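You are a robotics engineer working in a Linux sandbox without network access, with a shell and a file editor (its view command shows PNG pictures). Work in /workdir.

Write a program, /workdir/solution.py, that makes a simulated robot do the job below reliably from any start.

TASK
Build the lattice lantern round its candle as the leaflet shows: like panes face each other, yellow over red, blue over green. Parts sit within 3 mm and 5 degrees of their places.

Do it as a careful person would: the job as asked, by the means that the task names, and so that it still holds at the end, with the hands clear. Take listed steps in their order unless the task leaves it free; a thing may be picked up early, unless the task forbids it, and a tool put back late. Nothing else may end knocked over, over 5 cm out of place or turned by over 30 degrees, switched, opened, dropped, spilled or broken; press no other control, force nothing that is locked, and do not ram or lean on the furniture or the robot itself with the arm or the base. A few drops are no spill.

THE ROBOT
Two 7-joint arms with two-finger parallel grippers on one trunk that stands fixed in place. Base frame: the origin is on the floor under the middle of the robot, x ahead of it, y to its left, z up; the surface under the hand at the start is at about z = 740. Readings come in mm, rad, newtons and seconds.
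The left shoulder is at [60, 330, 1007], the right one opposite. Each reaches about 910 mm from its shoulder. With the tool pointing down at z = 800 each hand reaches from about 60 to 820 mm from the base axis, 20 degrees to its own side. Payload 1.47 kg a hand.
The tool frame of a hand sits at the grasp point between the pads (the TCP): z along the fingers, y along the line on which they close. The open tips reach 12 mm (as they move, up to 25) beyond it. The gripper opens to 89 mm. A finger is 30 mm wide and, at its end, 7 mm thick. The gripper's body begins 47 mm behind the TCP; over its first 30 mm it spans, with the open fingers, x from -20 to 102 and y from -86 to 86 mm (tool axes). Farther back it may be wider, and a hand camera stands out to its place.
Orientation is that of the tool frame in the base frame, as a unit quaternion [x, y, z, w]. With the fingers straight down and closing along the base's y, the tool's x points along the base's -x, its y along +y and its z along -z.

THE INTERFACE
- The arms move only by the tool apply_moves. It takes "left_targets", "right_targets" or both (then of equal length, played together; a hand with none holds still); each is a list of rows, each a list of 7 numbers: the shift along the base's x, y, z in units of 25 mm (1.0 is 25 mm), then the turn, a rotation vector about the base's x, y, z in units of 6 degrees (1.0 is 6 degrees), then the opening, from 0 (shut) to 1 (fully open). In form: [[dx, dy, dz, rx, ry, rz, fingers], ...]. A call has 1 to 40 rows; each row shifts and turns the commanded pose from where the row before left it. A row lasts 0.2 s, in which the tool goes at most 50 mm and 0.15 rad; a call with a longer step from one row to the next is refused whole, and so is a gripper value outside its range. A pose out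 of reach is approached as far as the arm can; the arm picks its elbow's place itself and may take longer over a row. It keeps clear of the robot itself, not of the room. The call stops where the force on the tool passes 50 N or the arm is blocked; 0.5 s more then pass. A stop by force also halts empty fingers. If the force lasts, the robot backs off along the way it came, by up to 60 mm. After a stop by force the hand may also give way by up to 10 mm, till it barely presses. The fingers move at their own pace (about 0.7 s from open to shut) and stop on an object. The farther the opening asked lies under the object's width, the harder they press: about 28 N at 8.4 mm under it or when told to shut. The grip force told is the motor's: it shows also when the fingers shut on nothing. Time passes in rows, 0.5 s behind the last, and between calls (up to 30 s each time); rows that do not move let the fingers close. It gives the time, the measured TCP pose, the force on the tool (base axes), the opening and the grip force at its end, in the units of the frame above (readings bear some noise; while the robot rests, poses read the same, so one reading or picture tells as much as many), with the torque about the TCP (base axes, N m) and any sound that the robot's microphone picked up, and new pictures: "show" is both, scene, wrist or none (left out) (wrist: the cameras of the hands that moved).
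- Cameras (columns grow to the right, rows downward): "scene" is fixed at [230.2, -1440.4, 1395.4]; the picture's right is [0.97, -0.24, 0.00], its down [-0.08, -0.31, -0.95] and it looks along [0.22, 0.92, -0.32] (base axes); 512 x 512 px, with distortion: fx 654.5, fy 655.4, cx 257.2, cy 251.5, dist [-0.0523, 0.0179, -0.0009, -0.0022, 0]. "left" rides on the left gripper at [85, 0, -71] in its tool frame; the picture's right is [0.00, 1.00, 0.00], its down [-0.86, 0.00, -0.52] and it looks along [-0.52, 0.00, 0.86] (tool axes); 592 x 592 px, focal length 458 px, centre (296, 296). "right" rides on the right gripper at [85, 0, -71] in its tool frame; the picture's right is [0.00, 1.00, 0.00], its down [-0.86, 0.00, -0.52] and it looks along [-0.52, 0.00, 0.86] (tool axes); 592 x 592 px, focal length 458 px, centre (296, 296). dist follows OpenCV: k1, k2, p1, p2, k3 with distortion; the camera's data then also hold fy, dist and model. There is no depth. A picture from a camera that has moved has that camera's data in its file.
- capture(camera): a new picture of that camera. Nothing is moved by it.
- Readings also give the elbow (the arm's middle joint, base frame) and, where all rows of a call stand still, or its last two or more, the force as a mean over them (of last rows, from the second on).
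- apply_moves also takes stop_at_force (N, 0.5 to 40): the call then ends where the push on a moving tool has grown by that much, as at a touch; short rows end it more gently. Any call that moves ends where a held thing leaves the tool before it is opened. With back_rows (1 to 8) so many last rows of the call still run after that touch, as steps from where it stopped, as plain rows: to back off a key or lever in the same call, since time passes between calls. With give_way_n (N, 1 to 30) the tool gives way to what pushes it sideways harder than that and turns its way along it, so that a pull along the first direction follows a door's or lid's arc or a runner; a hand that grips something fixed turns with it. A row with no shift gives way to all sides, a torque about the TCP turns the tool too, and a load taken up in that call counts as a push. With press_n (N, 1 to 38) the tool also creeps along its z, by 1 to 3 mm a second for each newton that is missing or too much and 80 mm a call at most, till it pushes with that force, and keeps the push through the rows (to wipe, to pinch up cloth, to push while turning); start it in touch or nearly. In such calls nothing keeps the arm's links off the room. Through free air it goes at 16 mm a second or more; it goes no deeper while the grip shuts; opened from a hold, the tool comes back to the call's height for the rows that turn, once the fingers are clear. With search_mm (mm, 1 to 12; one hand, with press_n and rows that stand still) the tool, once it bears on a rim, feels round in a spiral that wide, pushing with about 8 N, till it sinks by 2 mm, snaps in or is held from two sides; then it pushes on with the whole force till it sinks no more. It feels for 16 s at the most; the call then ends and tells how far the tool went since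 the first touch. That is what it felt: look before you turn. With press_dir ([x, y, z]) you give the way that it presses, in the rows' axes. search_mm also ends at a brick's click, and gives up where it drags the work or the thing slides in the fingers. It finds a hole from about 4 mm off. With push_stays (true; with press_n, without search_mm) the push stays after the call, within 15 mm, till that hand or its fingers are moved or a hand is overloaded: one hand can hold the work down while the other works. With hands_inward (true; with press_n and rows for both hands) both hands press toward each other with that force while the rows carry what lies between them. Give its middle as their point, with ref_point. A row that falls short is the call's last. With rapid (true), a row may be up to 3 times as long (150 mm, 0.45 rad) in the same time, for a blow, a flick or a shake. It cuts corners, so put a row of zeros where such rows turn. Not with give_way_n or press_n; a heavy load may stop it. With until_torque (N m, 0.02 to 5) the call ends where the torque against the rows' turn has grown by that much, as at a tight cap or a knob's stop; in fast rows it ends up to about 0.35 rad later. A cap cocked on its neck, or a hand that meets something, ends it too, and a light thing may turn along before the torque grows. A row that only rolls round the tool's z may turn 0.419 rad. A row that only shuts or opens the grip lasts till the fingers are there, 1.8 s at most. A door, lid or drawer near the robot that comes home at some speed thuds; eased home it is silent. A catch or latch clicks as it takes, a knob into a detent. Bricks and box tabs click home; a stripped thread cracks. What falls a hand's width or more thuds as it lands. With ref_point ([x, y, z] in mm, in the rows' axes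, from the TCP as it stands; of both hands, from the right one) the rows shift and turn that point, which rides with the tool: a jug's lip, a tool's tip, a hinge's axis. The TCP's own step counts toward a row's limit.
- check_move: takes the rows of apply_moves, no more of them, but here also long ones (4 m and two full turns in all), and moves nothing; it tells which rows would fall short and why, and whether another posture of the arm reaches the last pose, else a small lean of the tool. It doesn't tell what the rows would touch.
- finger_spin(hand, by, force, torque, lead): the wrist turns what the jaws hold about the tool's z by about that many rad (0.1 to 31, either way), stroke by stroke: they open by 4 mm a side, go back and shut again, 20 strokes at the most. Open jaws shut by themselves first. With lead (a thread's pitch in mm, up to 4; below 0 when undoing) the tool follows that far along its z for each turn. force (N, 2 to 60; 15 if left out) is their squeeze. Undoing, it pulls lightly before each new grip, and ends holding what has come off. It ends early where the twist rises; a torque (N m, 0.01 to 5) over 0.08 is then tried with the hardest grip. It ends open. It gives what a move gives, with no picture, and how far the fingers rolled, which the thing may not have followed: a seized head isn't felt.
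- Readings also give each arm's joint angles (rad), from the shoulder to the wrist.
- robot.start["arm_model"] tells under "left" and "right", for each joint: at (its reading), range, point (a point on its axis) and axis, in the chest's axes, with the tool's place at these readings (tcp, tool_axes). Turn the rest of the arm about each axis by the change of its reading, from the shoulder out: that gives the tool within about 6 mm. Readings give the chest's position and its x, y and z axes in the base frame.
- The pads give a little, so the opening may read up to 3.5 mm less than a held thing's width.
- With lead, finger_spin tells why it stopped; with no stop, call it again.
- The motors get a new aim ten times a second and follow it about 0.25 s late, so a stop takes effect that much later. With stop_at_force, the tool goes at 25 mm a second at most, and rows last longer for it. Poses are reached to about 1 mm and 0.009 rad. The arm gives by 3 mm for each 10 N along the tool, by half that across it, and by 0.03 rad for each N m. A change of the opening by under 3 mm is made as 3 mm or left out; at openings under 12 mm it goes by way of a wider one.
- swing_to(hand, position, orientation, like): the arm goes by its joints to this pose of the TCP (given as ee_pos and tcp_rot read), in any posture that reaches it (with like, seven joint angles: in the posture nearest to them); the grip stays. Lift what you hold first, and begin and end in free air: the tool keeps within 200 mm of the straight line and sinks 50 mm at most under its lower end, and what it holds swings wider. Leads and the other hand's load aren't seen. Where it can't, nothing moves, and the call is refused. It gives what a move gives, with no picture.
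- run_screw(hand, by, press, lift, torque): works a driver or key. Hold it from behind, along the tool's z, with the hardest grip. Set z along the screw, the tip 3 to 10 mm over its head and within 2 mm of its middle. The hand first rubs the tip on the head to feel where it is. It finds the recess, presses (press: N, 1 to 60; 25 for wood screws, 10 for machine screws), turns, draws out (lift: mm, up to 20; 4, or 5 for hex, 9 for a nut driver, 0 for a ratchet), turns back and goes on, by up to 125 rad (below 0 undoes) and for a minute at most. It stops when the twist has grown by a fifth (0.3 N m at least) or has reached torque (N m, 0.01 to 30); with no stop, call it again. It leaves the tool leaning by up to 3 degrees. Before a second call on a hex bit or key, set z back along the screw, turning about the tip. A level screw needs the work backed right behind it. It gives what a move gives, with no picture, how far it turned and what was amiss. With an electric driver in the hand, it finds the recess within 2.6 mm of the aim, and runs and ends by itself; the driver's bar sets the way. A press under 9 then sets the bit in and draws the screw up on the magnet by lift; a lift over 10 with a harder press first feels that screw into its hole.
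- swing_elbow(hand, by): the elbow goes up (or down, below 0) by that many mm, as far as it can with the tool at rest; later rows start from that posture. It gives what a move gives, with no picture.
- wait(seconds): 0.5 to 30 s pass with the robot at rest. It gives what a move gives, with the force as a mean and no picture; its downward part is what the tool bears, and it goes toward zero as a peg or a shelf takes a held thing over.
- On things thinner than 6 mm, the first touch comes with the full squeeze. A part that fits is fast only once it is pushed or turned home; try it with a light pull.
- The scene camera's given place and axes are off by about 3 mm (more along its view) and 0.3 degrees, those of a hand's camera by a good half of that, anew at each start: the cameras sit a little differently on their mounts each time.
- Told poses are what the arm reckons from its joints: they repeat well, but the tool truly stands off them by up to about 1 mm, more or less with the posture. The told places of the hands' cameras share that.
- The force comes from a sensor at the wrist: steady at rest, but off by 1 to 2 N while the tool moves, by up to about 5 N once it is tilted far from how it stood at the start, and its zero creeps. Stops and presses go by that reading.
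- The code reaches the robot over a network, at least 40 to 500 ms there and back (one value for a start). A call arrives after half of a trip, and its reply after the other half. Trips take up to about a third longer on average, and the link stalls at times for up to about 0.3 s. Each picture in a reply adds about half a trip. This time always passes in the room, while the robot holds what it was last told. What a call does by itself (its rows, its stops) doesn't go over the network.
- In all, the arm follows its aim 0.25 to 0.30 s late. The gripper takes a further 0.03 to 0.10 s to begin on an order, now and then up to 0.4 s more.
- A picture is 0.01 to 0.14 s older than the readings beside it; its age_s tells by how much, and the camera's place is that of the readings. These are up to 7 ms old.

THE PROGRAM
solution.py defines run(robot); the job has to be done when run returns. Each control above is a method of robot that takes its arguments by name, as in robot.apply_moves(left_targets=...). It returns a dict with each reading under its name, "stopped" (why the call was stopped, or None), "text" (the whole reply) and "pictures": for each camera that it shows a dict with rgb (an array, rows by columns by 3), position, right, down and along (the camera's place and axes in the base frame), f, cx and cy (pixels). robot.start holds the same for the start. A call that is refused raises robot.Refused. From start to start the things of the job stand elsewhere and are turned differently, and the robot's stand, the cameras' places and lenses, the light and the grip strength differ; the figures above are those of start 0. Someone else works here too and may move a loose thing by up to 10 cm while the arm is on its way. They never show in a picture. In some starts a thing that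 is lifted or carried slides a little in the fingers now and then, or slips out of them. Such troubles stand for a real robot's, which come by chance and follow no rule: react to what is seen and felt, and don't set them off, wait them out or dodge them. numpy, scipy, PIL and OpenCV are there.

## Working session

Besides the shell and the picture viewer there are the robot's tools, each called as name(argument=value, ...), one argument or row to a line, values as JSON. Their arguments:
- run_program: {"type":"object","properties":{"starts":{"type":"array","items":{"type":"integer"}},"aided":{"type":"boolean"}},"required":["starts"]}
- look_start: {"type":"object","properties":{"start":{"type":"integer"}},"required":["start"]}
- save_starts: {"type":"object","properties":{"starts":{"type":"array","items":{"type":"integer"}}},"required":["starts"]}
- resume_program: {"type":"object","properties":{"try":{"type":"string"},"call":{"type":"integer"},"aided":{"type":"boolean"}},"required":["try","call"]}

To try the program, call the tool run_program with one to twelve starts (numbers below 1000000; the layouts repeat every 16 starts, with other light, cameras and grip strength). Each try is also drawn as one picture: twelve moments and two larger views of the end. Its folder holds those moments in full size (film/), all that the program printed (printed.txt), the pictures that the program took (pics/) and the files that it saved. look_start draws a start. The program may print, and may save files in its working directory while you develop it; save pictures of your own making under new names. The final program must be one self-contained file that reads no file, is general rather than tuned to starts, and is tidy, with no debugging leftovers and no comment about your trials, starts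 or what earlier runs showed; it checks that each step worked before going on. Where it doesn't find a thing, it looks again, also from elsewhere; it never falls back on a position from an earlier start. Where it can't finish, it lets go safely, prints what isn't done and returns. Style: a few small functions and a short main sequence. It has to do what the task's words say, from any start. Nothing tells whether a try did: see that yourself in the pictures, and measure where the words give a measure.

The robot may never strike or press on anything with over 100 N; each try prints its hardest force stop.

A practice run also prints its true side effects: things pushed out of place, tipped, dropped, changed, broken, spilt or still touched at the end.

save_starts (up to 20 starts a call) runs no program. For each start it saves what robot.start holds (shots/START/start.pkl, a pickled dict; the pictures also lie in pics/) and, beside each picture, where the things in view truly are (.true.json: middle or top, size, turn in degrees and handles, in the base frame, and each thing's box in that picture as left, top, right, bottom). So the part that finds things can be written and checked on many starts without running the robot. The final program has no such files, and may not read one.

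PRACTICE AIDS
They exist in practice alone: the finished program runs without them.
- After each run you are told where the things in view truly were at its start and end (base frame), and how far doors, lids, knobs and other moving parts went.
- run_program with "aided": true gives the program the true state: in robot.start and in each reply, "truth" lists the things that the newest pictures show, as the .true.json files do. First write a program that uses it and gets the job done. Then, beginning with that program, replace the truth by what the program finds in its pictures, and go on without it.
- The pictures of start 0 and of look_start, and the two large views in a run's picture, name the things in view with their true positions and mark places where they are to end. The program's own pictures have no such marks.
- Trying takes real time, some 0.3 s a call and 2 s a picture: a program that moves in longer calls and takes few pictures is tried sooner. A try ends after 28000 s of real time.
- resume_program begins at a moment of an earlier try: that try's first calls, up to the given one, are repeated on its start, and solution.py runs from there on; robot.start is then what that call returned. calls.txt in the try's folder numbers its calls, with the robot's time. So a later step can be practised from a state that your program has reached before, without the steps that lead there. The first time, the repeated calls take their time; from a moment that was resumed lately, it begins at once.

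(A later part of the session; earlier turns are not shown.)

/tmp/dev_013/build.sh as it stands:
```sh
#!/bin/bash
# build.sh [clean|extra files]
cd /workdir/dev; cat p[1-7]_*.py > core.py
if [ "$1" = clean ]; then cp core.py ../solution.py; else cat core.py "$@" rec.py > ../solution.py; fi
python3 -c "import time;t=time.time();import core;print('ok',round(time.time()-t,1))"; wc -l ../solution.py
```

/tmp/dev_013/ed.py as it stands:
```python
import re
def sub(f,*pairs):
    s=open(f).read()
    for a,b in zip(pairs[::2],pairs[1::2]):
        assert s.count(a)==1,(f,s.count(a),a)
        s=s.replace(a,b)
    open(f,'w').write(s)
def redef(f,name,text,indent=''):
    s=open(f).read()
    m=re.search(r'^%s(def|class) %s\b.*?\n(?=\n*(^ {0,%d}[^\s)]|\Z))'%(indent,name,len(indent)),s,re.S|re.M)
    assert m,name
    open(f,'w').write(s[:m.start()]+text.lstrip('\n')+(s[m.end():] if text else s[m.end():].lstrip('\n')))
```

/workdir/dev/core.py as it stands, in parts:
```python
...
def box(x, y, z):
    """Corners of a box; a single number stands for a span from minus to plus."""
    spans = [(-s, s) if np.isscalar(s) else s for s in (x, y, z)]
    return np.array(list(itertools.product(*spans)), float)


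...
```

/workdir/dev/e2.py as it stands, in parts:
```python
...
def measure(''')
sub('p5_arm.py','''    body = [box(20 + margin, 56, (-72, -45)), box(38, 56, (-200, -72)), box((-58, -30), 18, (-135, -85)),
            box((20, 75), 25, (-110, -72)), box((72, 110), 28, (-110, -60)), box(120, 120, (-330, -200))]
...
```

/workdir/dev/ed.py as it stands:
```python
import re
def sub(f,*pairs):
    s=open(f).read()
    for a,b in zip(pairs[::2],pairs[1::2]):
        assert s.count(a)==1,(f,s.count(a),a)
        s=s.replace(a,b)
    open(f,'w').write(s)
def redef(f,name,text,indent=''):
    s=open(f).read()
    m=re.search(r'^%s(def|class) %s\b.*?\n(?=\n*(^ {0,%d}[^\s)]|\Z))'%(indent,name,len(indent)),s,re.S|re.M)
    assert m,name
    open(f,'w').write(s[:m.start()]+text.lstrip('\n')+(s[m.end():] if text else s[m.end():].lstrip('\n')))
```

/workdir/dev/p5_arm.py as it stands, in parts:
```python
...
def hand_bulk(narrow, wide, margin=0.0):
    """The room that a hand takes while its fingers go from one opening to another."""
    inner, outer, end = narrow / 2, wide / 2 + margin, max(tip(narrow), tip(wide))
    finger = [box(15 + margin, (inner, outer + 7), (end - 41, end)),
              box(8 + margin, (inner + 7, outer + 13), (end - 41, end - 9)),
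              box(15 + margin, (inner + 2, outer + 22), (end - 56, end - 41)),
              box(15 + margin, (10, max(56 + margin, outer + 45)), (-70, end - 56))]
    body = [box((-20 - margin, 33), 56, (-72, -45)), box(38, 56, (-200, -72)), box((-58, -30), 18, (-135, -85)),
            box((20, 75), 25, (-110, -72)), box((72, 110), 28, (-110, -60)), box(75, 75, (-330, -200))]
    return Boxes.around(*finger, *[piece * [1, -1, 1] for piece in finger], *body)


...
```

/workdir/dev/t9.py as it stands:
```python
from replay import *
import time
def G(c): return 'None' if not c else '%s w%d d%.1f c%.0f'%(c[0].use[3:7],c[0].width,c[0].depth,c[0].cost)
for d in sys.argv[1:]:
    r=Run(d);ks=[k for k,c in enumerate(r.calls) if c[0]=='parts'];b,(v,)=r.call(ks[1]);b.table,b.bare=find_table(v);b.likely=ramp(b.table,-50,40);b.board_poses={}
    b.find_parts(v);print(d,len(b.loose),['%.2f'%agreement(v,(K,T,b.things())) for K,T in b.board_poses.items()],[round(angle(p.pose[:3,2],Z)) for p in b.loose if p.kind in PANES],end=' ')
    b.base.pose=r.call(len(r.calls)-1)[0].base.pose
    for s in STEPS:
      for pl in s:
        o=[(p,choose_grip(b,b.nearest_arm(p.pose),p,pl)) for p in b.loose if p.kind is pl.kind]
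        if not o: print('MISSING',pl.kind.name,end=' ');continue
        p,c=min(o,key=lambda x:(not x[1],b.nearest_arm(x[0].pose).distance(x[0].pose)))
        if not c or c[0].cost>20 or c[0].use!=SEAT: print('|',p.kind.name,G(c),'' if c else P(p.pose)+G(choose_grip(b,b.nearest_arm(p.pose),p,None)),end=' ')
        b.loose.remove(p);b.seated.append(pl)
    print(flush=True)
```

```bash
cd /workdir/dev && cat p3_parts.py p4_find.py; cat rec.py; cat sum.sh
```

```text
# ----------------------------------------------------------------- the parts

TABLE = 740.0
PITCH = 40.0
UPRIGHT, ON_SIDE = np.eye(4), turn(X, 90)
# Where the posts stand on their board, and the panes in their rack.
CUPS = np.outer([-84, -28, 28, 84], Y)
ROWS = np.outer([-60, -20, 20, 60], X)
SLOTS = np.vstack([ROWS - 55 * Y, ROWS + 55 * Y])


def spins(count, flips=False):
    return [turn(Z, 360 * k / count) @ turn(X, 180 * f) for f in range(1 + flips) for k in range(count)]


def rocked(degrees):
    """The pose of a pane that leans in its slot."""
    return about(shift(0, 0, -18), turn(X, degrees))


def sockets(half, height):
    return fourfold(np.array([[1, 1, 0], [-1, 1, 0], [-1, -1, 0], [1, -1, 0]]) * half + [PITCH, PITCH, height])


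def base_shape():
    ring = round_piece((19.5, 0), (19.5, 9))
    return Shape(box(62, 62, (-24.5, 0)), box(64, 64, (-28, -24.51)), ring, marks=sockets(5.3, 0.05),
                 bulk=[box(63, 63, (-28, 0)), ring])


def post_shape():
    core = hull(box(5, 5, 65.5), box(3.7, 3.7, 68.5))
    corner = hull(box((2.5, 10), (2.5, 10), (-52, 53)), box((4.2, 10), (4.2, 10), (-55.5, 56.5)))
    return Shape(core, *fourfold(corner), bulk=[core, box(10, 10, (-55.5, 56.5))])


def frame_shape():
    bars = fourfold(box((-53, 28), (28, 53), (-6, 7)))
    return Shape(*bars, marks=sockets(5.6, 7.05), bulk=bars)


def roof_shape():
    plug, knob = box(26, 26, (-9.5, 0)), round_piece((10.3, 32), (10.3, 47), (5.5, 52), sides=16)
    return Shape(plug, hull(box(50, 50, (0, 2.7)), box(9, 9, (0, 26.5))), knob,
                 bulk=[plug, box(50, 50, (0, 8)), box(41, 41, (8, 16)), box(27, 27, (16, 26)), knob])


def stand_shape():
    pieces = [box((-256, 33), 120, (0, 10))] + [round_piece((12.5, 10), (12.5, 22.5), sides=16) + cup for cup in CUPS]
    return Shape(*pieces, marks=[round_piece((7.5, 22.55), sides=12) + cup for cup in CUPS], bulk=pieces)


def rack_shape():
    board = box((-206, 83), 120, (0, 10))
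    laths = [box((2.8, 8.7), 95, (10, 22.3)) * [side, 1, 1] + row for row in ROWS for side in (1, -1)]
    return Shape(board, *laths, bulk=[board] + [box(8.7, 95, (10, 22)) + row for row in ROWS])


@dataclass(eq=False)
class Kind:
    """A kind of part.

    Likenesses are the turns that leave it as it is. Rests are the ways it may lie:
    how it is tipped, after how much of a turn it looks the same again, and at which
    share of its height it shows best. Lookalikes are turns that are easily missed.
    """
    name: str
    colour: str
    shape: Shape
    likenesses: list
    rests: list
    lookalikes: tuple = ()


PANE_SHAPE = Shape(hull(box(34.5, 2, (-22, 23)), box(32.5, 2, (-24, 25))))
RAIL_SHAPE = Shape(box(28.5, 6, 7), hull(box(34.5, 2, 5), box(32.5, 2, 7)))

BASE = Kind("base", "wood", base_shape(), spins(4), [(UPRIGHT, 90, 0.7)])
CANDLE = Kind("candle", "white", Shape(round_piece((15, -21), (15, 22))), spins(24),
              [(UPRIGHT, 1, 0.97), (ON_SIDE, 180, 0.6)])
POST = Kind("post", "wood", post_shape(), spins(4, True), [(UPRIGHT, 90, 0.8), (ON_SIDE, 180, 0.8)],
            (turn(Z, 30), turn(Z, -30)))
RAIL = Kind("rail", "wood", RAIL_SHAPE, spins(2, True), [(UPRIGHT, 180, 0.6)], (ON_SIDE,))
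FRAME = Kind("top frame", "wood", frame_shape(), spins(4, True), [(UPRIGHT, 90, 0.9)])
ROOF = Kind("roof", "yellow", roof_shape(), spins(4), [(UPRIGHT, 90, 0.2)])
RED, GREEN, BLUE, YELLOW = PANES = [
    Kind(f"{colour} pane", colour, PANE_SHAPE, spins(2, True), [(UPRIGHT, 180, 0.95), (ON_SIDE, 180, 0.9)],
         (rocked(8), rocked(-8)))
    for colour in ("red", "green", "blue", "yellow")]
STAND = Kind("board of the posts", "any", stand_shape(), [], [])
RACK = Kind("rack of the panes", "any", rack_shape(), [], [])


@dataclass(eq=False)
class Part:
    kind: Kind
    pose: np.ndarray

    @property
    def bulk(self):
        return self.kind.shape.bulk.at(self.pose)


def bulk_of(parts):
    return sum((part.bulk for part in parts), Boxes())


def wall(kind, sides, height):
    return [Part(kind, turn(Z, 90 * side) @ shift(0, PITCH, height)) for side in sides]


# The steps of the leaflet: each part with its place, from the middle of the base's top.
STEPS = [
    [Part(CANDLE, shift(0, 0, 22.5))],
    [Part(POST, spin @ shift(PITCH, PITCH, 55.5)) for spin in spins(4)],
    wall(RED, (0, 2), 24) + wall(GREEN, (1, 3), 24),
    wall(RAIL, (0, 2, 1, 3), 55),
    wall(BLUE, (1, 3), 86) + wall(YELLOW, (0, 2), 86),
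    [Part(FRAME, shift(0, 0, 118.3))],
    [Part(ROOF, shift(0, 0, 126.5))],
]


# ------------------------------------------------------------ finding things

SEEN, LIKELY, SURE = 0.3, 0.36, 0.48
ON_TABLE = [3, 3, 0.01, 0.001, 0.001, 2]
CELL = 2.0
MAP_CORNER, MAP_SIZE = np.array([220.0, -700.0]), (380, 700)


def colour_map(views, colour, height, blockers=Boxes()):
    """How well the pictures agree, for each cell of a level plane, that the colour is there."""
    plane = np.array([[CELL, 0, MAP_CORNER[0]], [0, CELL, MAP_CORNER[1]], [0, 0, height], [0, 0, 1]])
    sums = 0
    for view in views:
        lens = np.array([[view.focal, 0, view.centre[0], 0], [0, view.focal, view.centre[1], 0], [0, 0, 1, 0]])
        free = view.uncovered(blockers + view.hands)
        sums = sums + cv2.warpPerspective(np.dstack([view.mask(colour) * free, free]), lens @ inv(view.pose) @ plane,
                                          MAP_SIZE, flags=cv2.INTER_LINEAR | cv2.WARP_INVERSE_MAP)
    return (sums[..., 0] / (sums[..., 1] + 0.7)) ** 2


def widest_patch(votes):
    """The connected patch of a map that stretches farthest from left to right."""
    cells = cv2.morphologyEx(np.uint8(votes > 0.25), cv2.MORPH_OPEN, np.ones((3, 3)))
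    count, labels, sizes, _ = cv2.connectedComponentsWithStats(cells)
    return labels == max(range(1, count), key=lambda label: sizes[label, cv2.CC_STAT_HEIGHT], default=-1)


def find_table(views):
    """Maps of how far each cell lies inside the table's edge, and how far from anything on the table."""
    def inside(cells):
        return CELL * (cv2.distanceTransform(cells, cv2.DIST_L2, 3) - cv2.distanceTransform(1 - cells, cv2.DIST_L2, 3))

    bare = cv2.morphologyEx(np.uint8(colour_map(views, "table", TABLE) > 0.4), cv2.MORPH_OPEN, np.ones((15, 15)))
    return inside(cv2.fillConvexPoly(bare.copy(), cv2.convexHull(cv2.findNonZero(bare)), 1)), inside(bare)


def find_leaflet(views):
    """The room that the leaning leaflet takes, from the white line of its foot."""
    between_arms = np.abs(MAP_CORNER[1] + CELL * np.arange(MAP_SIZE[1]))[:, None] < 520
    sheet = widest_patch(colour_map(views, "white", TABLE + 8) * between_arms)
    rows = np.flatnonzero(sheet.any(1))
    if len(rows) * CELL < 200:
        return Boxes()
    front = np.column_stack([MAP_CORNER + CELL * np.column_stack([sheet[rows].argmax(1), rows]), 0 * rows])
    lines = [shift(a) @ turn(Z, heading(b - a) - 90) for a, b in itertools.combinations(front[::8], 2)]
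    line = max(lines, key=lambda line: (np.abs(carry(inv(line), front)[:, 0]) < 5).sum())
    across, along, _ = carry(inv(line), front).T
    middle = np.median(along[np.abs(across) < 5])
    return Boxes.around(box((-12, 30), 235, (-10, 310))).at(line @ shift(0, middle, TABLE + 8) @ turn(Y, 32))


def read_map(cells, *points):
    """The least value of a map at some points."""
    return sample(cells, (np.array([points])[..., :2] - MAP_CORNER) / CELL).min()


def disc(point, radius):
    """A map that is 1 near a point and 0 elsewhere."""
    cell = np.int32((point[:2] - MAP_CORNER) / CELL).tolist()
    return cv2.circle(np.zeros(MAP_SIZE[::-1], np.float32), cell, int(radius / CELL), 1, -1)


def stencil(shape, pose, height):
    """The shape's section at a height, less a border round it."""
    reach = int(length(shape.corners).max() / CELL) + 6
    y, x = np.mgrid[-reach:reach + 1, -reach:reach + 1] * CELL
    cells = np.column_stack([x.ravel(), y.ravel(), np.full(x.size, height)])
    inside = np.float32(shape.contains(carry(inv(pose), cells), -0.8)).reshape(x.shape)
    border = cv2.dilate(inside, np.ones((11, 11))) - cv2.dilate(inside, np.ones((3, 3)))
    return inside / inside.sum() - border / border.sum()


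def guesses(views, kind, count, blockers, where, ground=TABLE + 7):
    """The likeliest poses of parts that rest near the height of ground, each with its score."""
    for rest, period, share in kind.rests:
        heights = carry(rest, kind.shape.corners)[:, 2]
        rest, level = shift(0, 0, ground - heights.min()) @ rest, ground + share * np.ptp(heights)
        votes = colour_map(views, kind.colour, level, blockers)
        poses = [turn(Z, yaw) @ rest for yaw in range(0, period, 6)]
        scores = np.array([cv2.filter2D(votes, -1, stencil(kind.shape, pose, level)) for pose in poses])
        best = scores.max(0) * where
        for _ in range(count):
            _, score, _, (column, row) = cv2.minMaxLoc(best)
            if score > 0.08:
                place = shift(*(MAP_CORNER + [CELL * column, CELL * row]), 0)
                yield place @ poses[scores[:, row, column].argmax()], score
            cv2.circle(best, (column, row), 14, 0, -1)


def levelled(pose):
    """The pose with its most nearly vertical axis made vertical."""
    axis = max((sign * axis for axis in pose[:3, :3].T for sign in (1, -1)), key=lambda axis: axis[2])
    return about(shift(pos(pose)), turn(unit(np.cross(axis, Z)), angle(axis, Z))) @ pose


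def tilt(pose):
    return difference(pose, levelled(pose))[1]


def measure(views, kind, starts, blockers):
    """The pose, near one of the starts, that agrees best with the pictures, and how well it does."""
    results, leeway = [], [4, 4, 4, 5, 5, 0.01 if kind is CANDLE else 5]
    for start in starts:
        rough = fit(views, kind, start, start, leeway, blockers, (10, 7, 5))
        for pose in [start] + [rough @ other for other in [UPRIGHT, *kind.lookalikes]]:
            pose = fit(views, kind, pose, pose, leeway, blockers, (5, 3, 2))
            if tilt(pose) > 3:
                results.append((pose, agreement(views, (kind, pose, blockers)) - 0.02))
            if tilt(pose) < 6:
                pose = fit(views, kind, levelled(pose), shift(pos(pose)), [2, 2, 2, 0.01, 0.01, 1], blockers, (3, 2))
                results.append((pose, agreement(views, (kind, pose, blockers))))
    return max(results, key=lambda result: result[1])


def search(views, kind, starts, blockers, rounds):
    """As measure, but also tries the best pose so far tipped at random about its corners."""
    random = np.random.default_rng(len(views))
    best = measure(views, kind, starts, blockers)
    for size in (6, 12, 25) * rounds:
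        pivot = shift(random.choice(kind.shape.corners))
        start = best[0] @ about(pivot, turn(random.choice([X, X, Y, Z]), random.normal(0, size)))
        start = shift(random.normal(0, size / 4, 3) * [0.5, 0.5, 1]) @ start
        best = max(best, measure(views, kind, [start], blockers), key=lambda result: result[1])
    return best


def find(views, kind, count, blockers, where, ground=TABLE + 7):
    """Up to so many parts of a kind, the clearest first. If too few are clear, it searches harder."""
    candidates = list(guesses(views, kind, count + 2, blockers, where, ground))
    for rounds in (0, 4):
        results, scores = [], {}
        for guess, likelihood in candidates:
            near = [view for view in views if view.shows(carry(guess, kind.shape.filling), view.hands).mean() > 0.4]
            results.append((*search(near, kind, [guess], blockers, rounds), likelihood))
        for pose, score, _ in sorted(results, key=lambda result: -result[1] * result[2] ** 0.4):
            part = Part(kind, pose)
            if score > SEEN and len(scores) < count and part.bulk.gap(blockers + bulk_of(scores)) > -3:
                scores[part] = score
        if sum(score > SURE for score in scores.values()) == count:
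            break
    return list(scores)


def board_guesses(parts, holders):
    """The likeliest poses of the board in whose holders these parts stand."""
    standing = [part.pose for part in parts if abs(part.pose[2, 2]) > 0.95]
    feet = np.reshape([[*pos(pose)[:2], TABLE] for pose in standing], (-1, 3))
    poses = [shift(foot) @ turn(Z, wrap(heading(pose[:, 0]), 90)) @ shift(-holder)
             for foot, pose in zip(feet, standing) for holder in holders]
    return sorted(poses, key=lambda pose: length(feet[:, None] - carry(pose, holders)).min(1).clip(0, 20).sum())[:8]


def in_rack(pane, rack):
    """The pose of a pane, set right by the slot under its top edge if there is one, for its foot hardly shows."""
    pose = inv(rack) @ pane
    top, yaw = carry(pose, 25 * np.sign(pose[2, 2]) * Z), heading(pose[:, 0]) % 180
    aside = min(top[0] - ROWS[:, 0], key=abs)
    if abs(pose[2, 2]) < 0.9 or abs(yaw - 90) > 4 or abs(aside) > 8 or abs(top[1]) > 100 or abs(top[2] - 59) > 4:
        return pane
    lean = 1.3 * aside if abs(aside) > 2.5 else 0
    return rack @ shift(*top[:2], 59) @ turn(Z, yaw) @ turn(X, lean) @ shift(0, 0, -25)


def wick_contrast(views, pose, blockers):
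    """How clearly a thin line stands out from the top of a candle at this pose."""
    wick, contrasts = np.outer([23.5, 24.5, 25.5, 26.5], Z), [0.0]
    for view in views:
        hidden = CANDLE.shape.hit(wick, unit(pos(inv(pose) @ view.pose) - wick)).any()
        if not hidden and view.shows(carry(pose, wick), blockers + view.hands).all():
            pixels = view.project(carry(pose, wick))
            across = unit(pixels[-1] - pixels[0]) @ [[0, 1], [-1, 0]] * view.focal / length(pos(view.pose) - pos(pose))
            profile = sample(view.smooth, pixels[:, None] + np.outer(np.arange(-3, 3.1, 0.25), across)).mean(0)
            left, right = profile[6:-6] - profile[:-12], profile[6:-6] - profile[12:]
            contrasts.append((np.minimum(abs(left), abs(right)) * (left * right > 0)).sum(1).max())
    return max(contrasts)




# ======== development recorder
import pickle as _pk, builtins as _bi, traceback as _tb, time as _tm
np.set_printoptions(suppress=True,precision=1,linewidth=200)
_F=open('out.txt','w');_V=[];_C=[];_S={'clock':0,'truth':None,'n':0,'depth':0}
def _log(*a): _bi.print('%4d %5.0f'%(_S['n'],_S['clock']),*a,file=_F,flush=True)
def print(*a): _log('PRINT',*a);'Setback' in a[0] or _bi.print(a[0][:60])
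def _p(T): return '%s y%.1f t%.1f'%(pos(T),heading(T[:,0]),angle(T[:3,2],Z))
def _err(kind,T):
    c=[t for t in _S['truth'] or [] if kind.name in t['name']]
    if not c: return ''
    t=min(c,key=lambda t:length(np.array(t['centre'])-pos(T)));d=pos(T)-t['centre']-9.5*Z*(kind is BASE)
    return 'ERR %s %.0f tilt%d'%(d,wrap(heading(T[:,0])-t['yaw'],90),t['tilt']) if length(d)<30 else ''
def _enc(a):
    if isinstance(a,View): return ('V',a.idx,_enc(a.hands))
    if isinstance(a,Boxes): return ('B',np.float32(a.middles),np.float32(a.axes),np.float32(a.halves))
    if isinstance(a,Kind): return ('K',a.name)
    if isinstance(a,Part): return ('P',a.kind.name,a.pose.copy())
    if isinstance(a,list): return [_enc(b) for b in a]
    return a
def _state(b): return dict(base=_enc(b.base),loose=_enc(b.loose),seated=_enc(b.seated),leaflet=_enc(b.leaflet),board_poses={k.name:v for k,v in b.board_poses.items()})
def _rec(name,*a): _C.append((name,_S['n'],_enc(list(a)),_state(_S['bench']),_S['truth']));return len(_C)-1
class _Robot:
    def __init__(s,r): s.r=r;s.start=r.start;s.Refused=r.Refused
    def __getattr__(s,n):
        def f(**k):
            try: d=getattr(s.r,n)(**k)
            except s.r.Refused as e: _log('REFUSED',n,{a:np.round(b,2).tolist() for a,b in k.items() if a in('position','orientation','like')},str(e)[:200]);raise
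            _S['n']+=1;_S['clock']=d.get('clock',_S['clock']);_S['truth']=d.get('truth') or _S['truth']
            if n!='capture':
                h=k.get('hand') or ('left' if 'left_targets' in k else 'right')
                ex=[l[:170] for l in d['text'].split('\n') if not l.startswith(('left_','right_','chest','clock')) and l.strip() and 'as much as was asked' not in l and 'joints allow' not in l]
                if ex or d['stopped']: _log('  !',n[:5],h[0],np.array(d[h+'_ee_pos']),'F',np.array(d[h+'_contact_force']),'op',d[h+'_opening'],ex)
                if n=='swing_to':
                    dq=np.abs(np.array(d[h+'_joint angles'])-k['like']).max();e=np.array(d[h+'_ee_pos'])-k['position']
                    if dq>.7 or length(e)>2 or _S['n']<12: _log('  swing',h[0],np.array(k['position']),e,np.round(d[h+'_joint angles'],2).tolist(),np.round(k['like'],2).tolist())
            return d
        return f
def _wrap(name,after,cls=None):
    o=getattr(cls,name) if cls else globals()[name]
    def f(*a,**k):
        _S[name]=_S.get(name,0)+1;pre=_PRE[name](*a) if name in _PRE else None
        try: r=o(*a,**k)
        finally: _S[name]-=1
        after(r,*a) if pre is None else after(r,pre,*a)
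        return r
    setattr(cls,name,f) if cls else globals().__setitem__(name,f)
_PRE={'sight_held':lambda b,a,v:(a.hold.pose.copy(),_rec('held',v,a.hold.kind,a.hold.pose.copy())),'sight_lantern':lambda b,v,h=Boxes():(b.base.pose.copy(),_rec('lantern',v,h),_S.__setitem__('ag',[])),
      'install':lambda b,p:_log('=====',p.kind.name,pos(p.pose)),'__init__':lambda b,r:_S.__setitem__('bench',b),'check_places':lambda b,s:_log('===== check'),'find_parts':lambda b,v:(_rec('parts',v),)}
_wrap('__init__',lambda *a:0,Bench);_wrap('install',lambda *a:0);_wrap('check_places',lambda *a:0);_wrap('find',lambda *a:0)
def _a(v,b,arm): v.idx=len(_V);_V.append(dict(side=arm.side,tool=v.told_tool,focal=v.focal,centre=v.centre,n=_S['n'],aim=arm.pose))
_wrap('look',_a,Bench)
def _a(r,views,kind,starts,bl,n=0):
    if not _S.get('find') and not _S.get('search'): _log(' measure #%d'%_rec('measure',views,kind,starts,bl,r[0]),kind.name,_p(r[0]),'d%.1f s%.2f'%(difference(r[0],starts[0])[0],r[1]),_err(kind,r[0]))
_wrap('measure',_a);_wrap('search',_a)
def _a(r,views,*pc):
    kind,pose,bl=pc[0]
    _S.setdefault('ag',[]).append(round(float(r),2))
    if _S.get('grasp'): _log(' last look #%d'%_rec('last',views,kind,pose,bl),_p(pose),'s%.2f'%r,_err(kind,pose))
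_wrap('edge_agreement',_a)
def _a(r,views,kind,goal,*a):
    if _S.get('in_place'): _log(' place #%d'%_rec('place',views,kind,[goal],a[2],r),kind.name,pos(r)-pos(goal),'%.1f'%difference(r,goal)[1])
_wrap('fit',_a);_wrap('in_place',lambda r,*a:_log('   ok' if r else '   AMISS',_S['ag'][-1]))
_wrap('wick_contrast',lambda r,*a:_log(' wick %.0f'%r))
_wrap('grasp',lambda r,b,a,p,g,T:_log(' grasped',a.side,'op',a.opening,'cost %.0f depth %.1f use %s lean %.0f roll %.0f'%(g.cost,g.depth,g.use[3:7],angle(a.pose[:3,2],-Z),a.roll(a.pose))))
_wrap('choose_grip',lambda r,b,a,p,*c:r or _log(' NO GRIP',p.kind.name,_p(p.pose)))
_wrap('lift',lambda r,b,a:_log(' weight %.1f'%(a.weight-a.hold.tare),a.hold.kind.name))
_wrap('put_down',lambda r,b,a,T:_log(' put down',_p(T)))
_wrap('inspect',lambda r,b,a,p:p.kind in PANES and _log(' pane',_p(p.pose),_err(p.kind,p.pose),'rack',_p(b.board_poses[RACK])))
_wrap('offering',lambda r,*a:_log(' offer',pos(r[0]),r[1][6]))
def _a(r,pre,b,a,v):
    T=v.tool;_log(' held #%d'%pre[1],pos(a.hold.pose)-pos(pre[0]),rotvec(a.hold.pose@inv(pre[0])),'s%.2f'%max(_S['ag'][-7:]),_err(a.hold.kind,T@a.hold.pose))
_wrap('sight_held',_a)
_wrap('sight_lantern',lambda r,pre,b,*a:_log(' lantern #%d'%pre[1],r,pos(b.base.pose)-pos(pre[0]),rotvec(b.base.pose@inv(pre[0])),_S['ag'],_err(BASE,b.base.pose)))
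def _a(r,arm,pose,force=0):
    if arm.hold or r: _log(' feel',r,'above goal %.1f'%(arm.pose[2,3]-pose[2,3]-8*bool(_S.get('lower_into'))))
_wrap('feel',_a,Arm);_wrap('lower_into',lambda r,*a:r or _log(' NOT HOME'))
_wrap('calibrate',lambda r,b,a,m:_log('calib',a.side,'off',a.offset,pos(inv(a.told_mount)@a.mount),rotvec(inv(a.told_mount)@a.mount).round(2).tolist(),_p(b.base.pose),_S['ag'][-4:],_err(BASE,b.base.pose)))
_wrap('find_parts',lambda r,pre,b,v:_log('parts #%d'%pre[0],len(b.loose),'base',_p(b.base.pose),' '.join('%s(%.0f,%.0f,%.0f|%.0f)'%(p.kind.name[:3],*pos(p.pose),angle(p.pose[:3,2],Z)) for p in b.loose)),Bench)
_o=free_hands
def free_hands(b):
    _o(b);_S['fails']=_S.get('fails',0)*(_S.get('ns')==len(b.seated))+1;_S['ns']=len(b.seated)
    if _S['fails']>=5: raise RuntimeError('dev abort')
_run=run
def run(robot):
    t=_tm.process_time()
    try: _run(_Robot(robot))
    except Exception: _log(_tb.format_exc());_bi.print(_tb.format_exc()[-60:])
    finally:
        _log('cpu',_tm.process_time()-t)
        _pk.dump(dict(views=_V,calls=_C,cams={a.side:(a.told_mount,a.mount,a.table_tint,a.offset) for a in _S['bench'].arms}),open('rec.pkl','wb'))
#!/bin/bash
# compact summary of runs
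for d in "$@"; do echo "## $d"; grep -E "feel|=====|PRINT|cpu|Error|NO GRIP|offer" $d/out.txt | sed -E 's/.*===== check.*//; s/.*===== ([a-z]{3}).*/|\1/; s/.*feel (T|F)[a-z]+ above goal (.*)/\1\2/; s/^ *([0-9]+) +[0-9]+ PRINT (Setback: )?(the )?(.{0,60}).*/<\1 \4>/; s/.*offer.*/HO/; s/.*NO GRIP.*/NG/; s/^ *([0-9]+) +([0-9]+) cpu ([0-9]+).*/n\1 t\2 cpu\3/' | sed -E "s#^T-?[012]\.[0-9]\$##; s#there was no room to take the#noroom#; s#is not where it was seen#notthere#; s#the fingers did not shut on the#noshut#; s#fingers did not shut on the#noshut#; s#fingers met something on their way to the#met#; s#INJECTED#INJ#; s#arm stopped short .stopped in row##" | tr '\n' ' ' | sed -E 's/ +/ /g' | cut -c1-${W:-900}; echo; done
```

```bash
cd /workdir/dev && python3 - <<'E'
from ed import *
sub('p5_arm.py','box((-20 - margin, 33), 56, (-72, -45))','box((-20 - margin, 28.5), 56, (-72, -45))')
E
bash build.sh; time python3 t9.py 013_start15 014_start22; ls ../runs | tail -20
```

```text
ok 1.0
1699 ../solution.py
013_start15 19 ['0.55', '0.69'] [0, 0, 0, 0, 0, 0, 0, 0] 
014_start22 19 ['0.57', '0.73'] [0, 0, 0, 0, 0, 0, 0, 0] | candle pass w30 d27.0 c-8  | rail None [487.7 349.1 747.7] y171.4 t0.0set  w69 d10.0 c43 
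013_start10
013_start11
013_start12
013_start14
013_start15
013_start5
013_start8
014_start17
014_start18
014_start19
014_start20
014_start21
014_start22
014_start23
014_start25
014_start26
014_start28
014_start30
014_start31
015_start19
real	0m30.839s
user	0m31.205s
sys	0m0.444s
```

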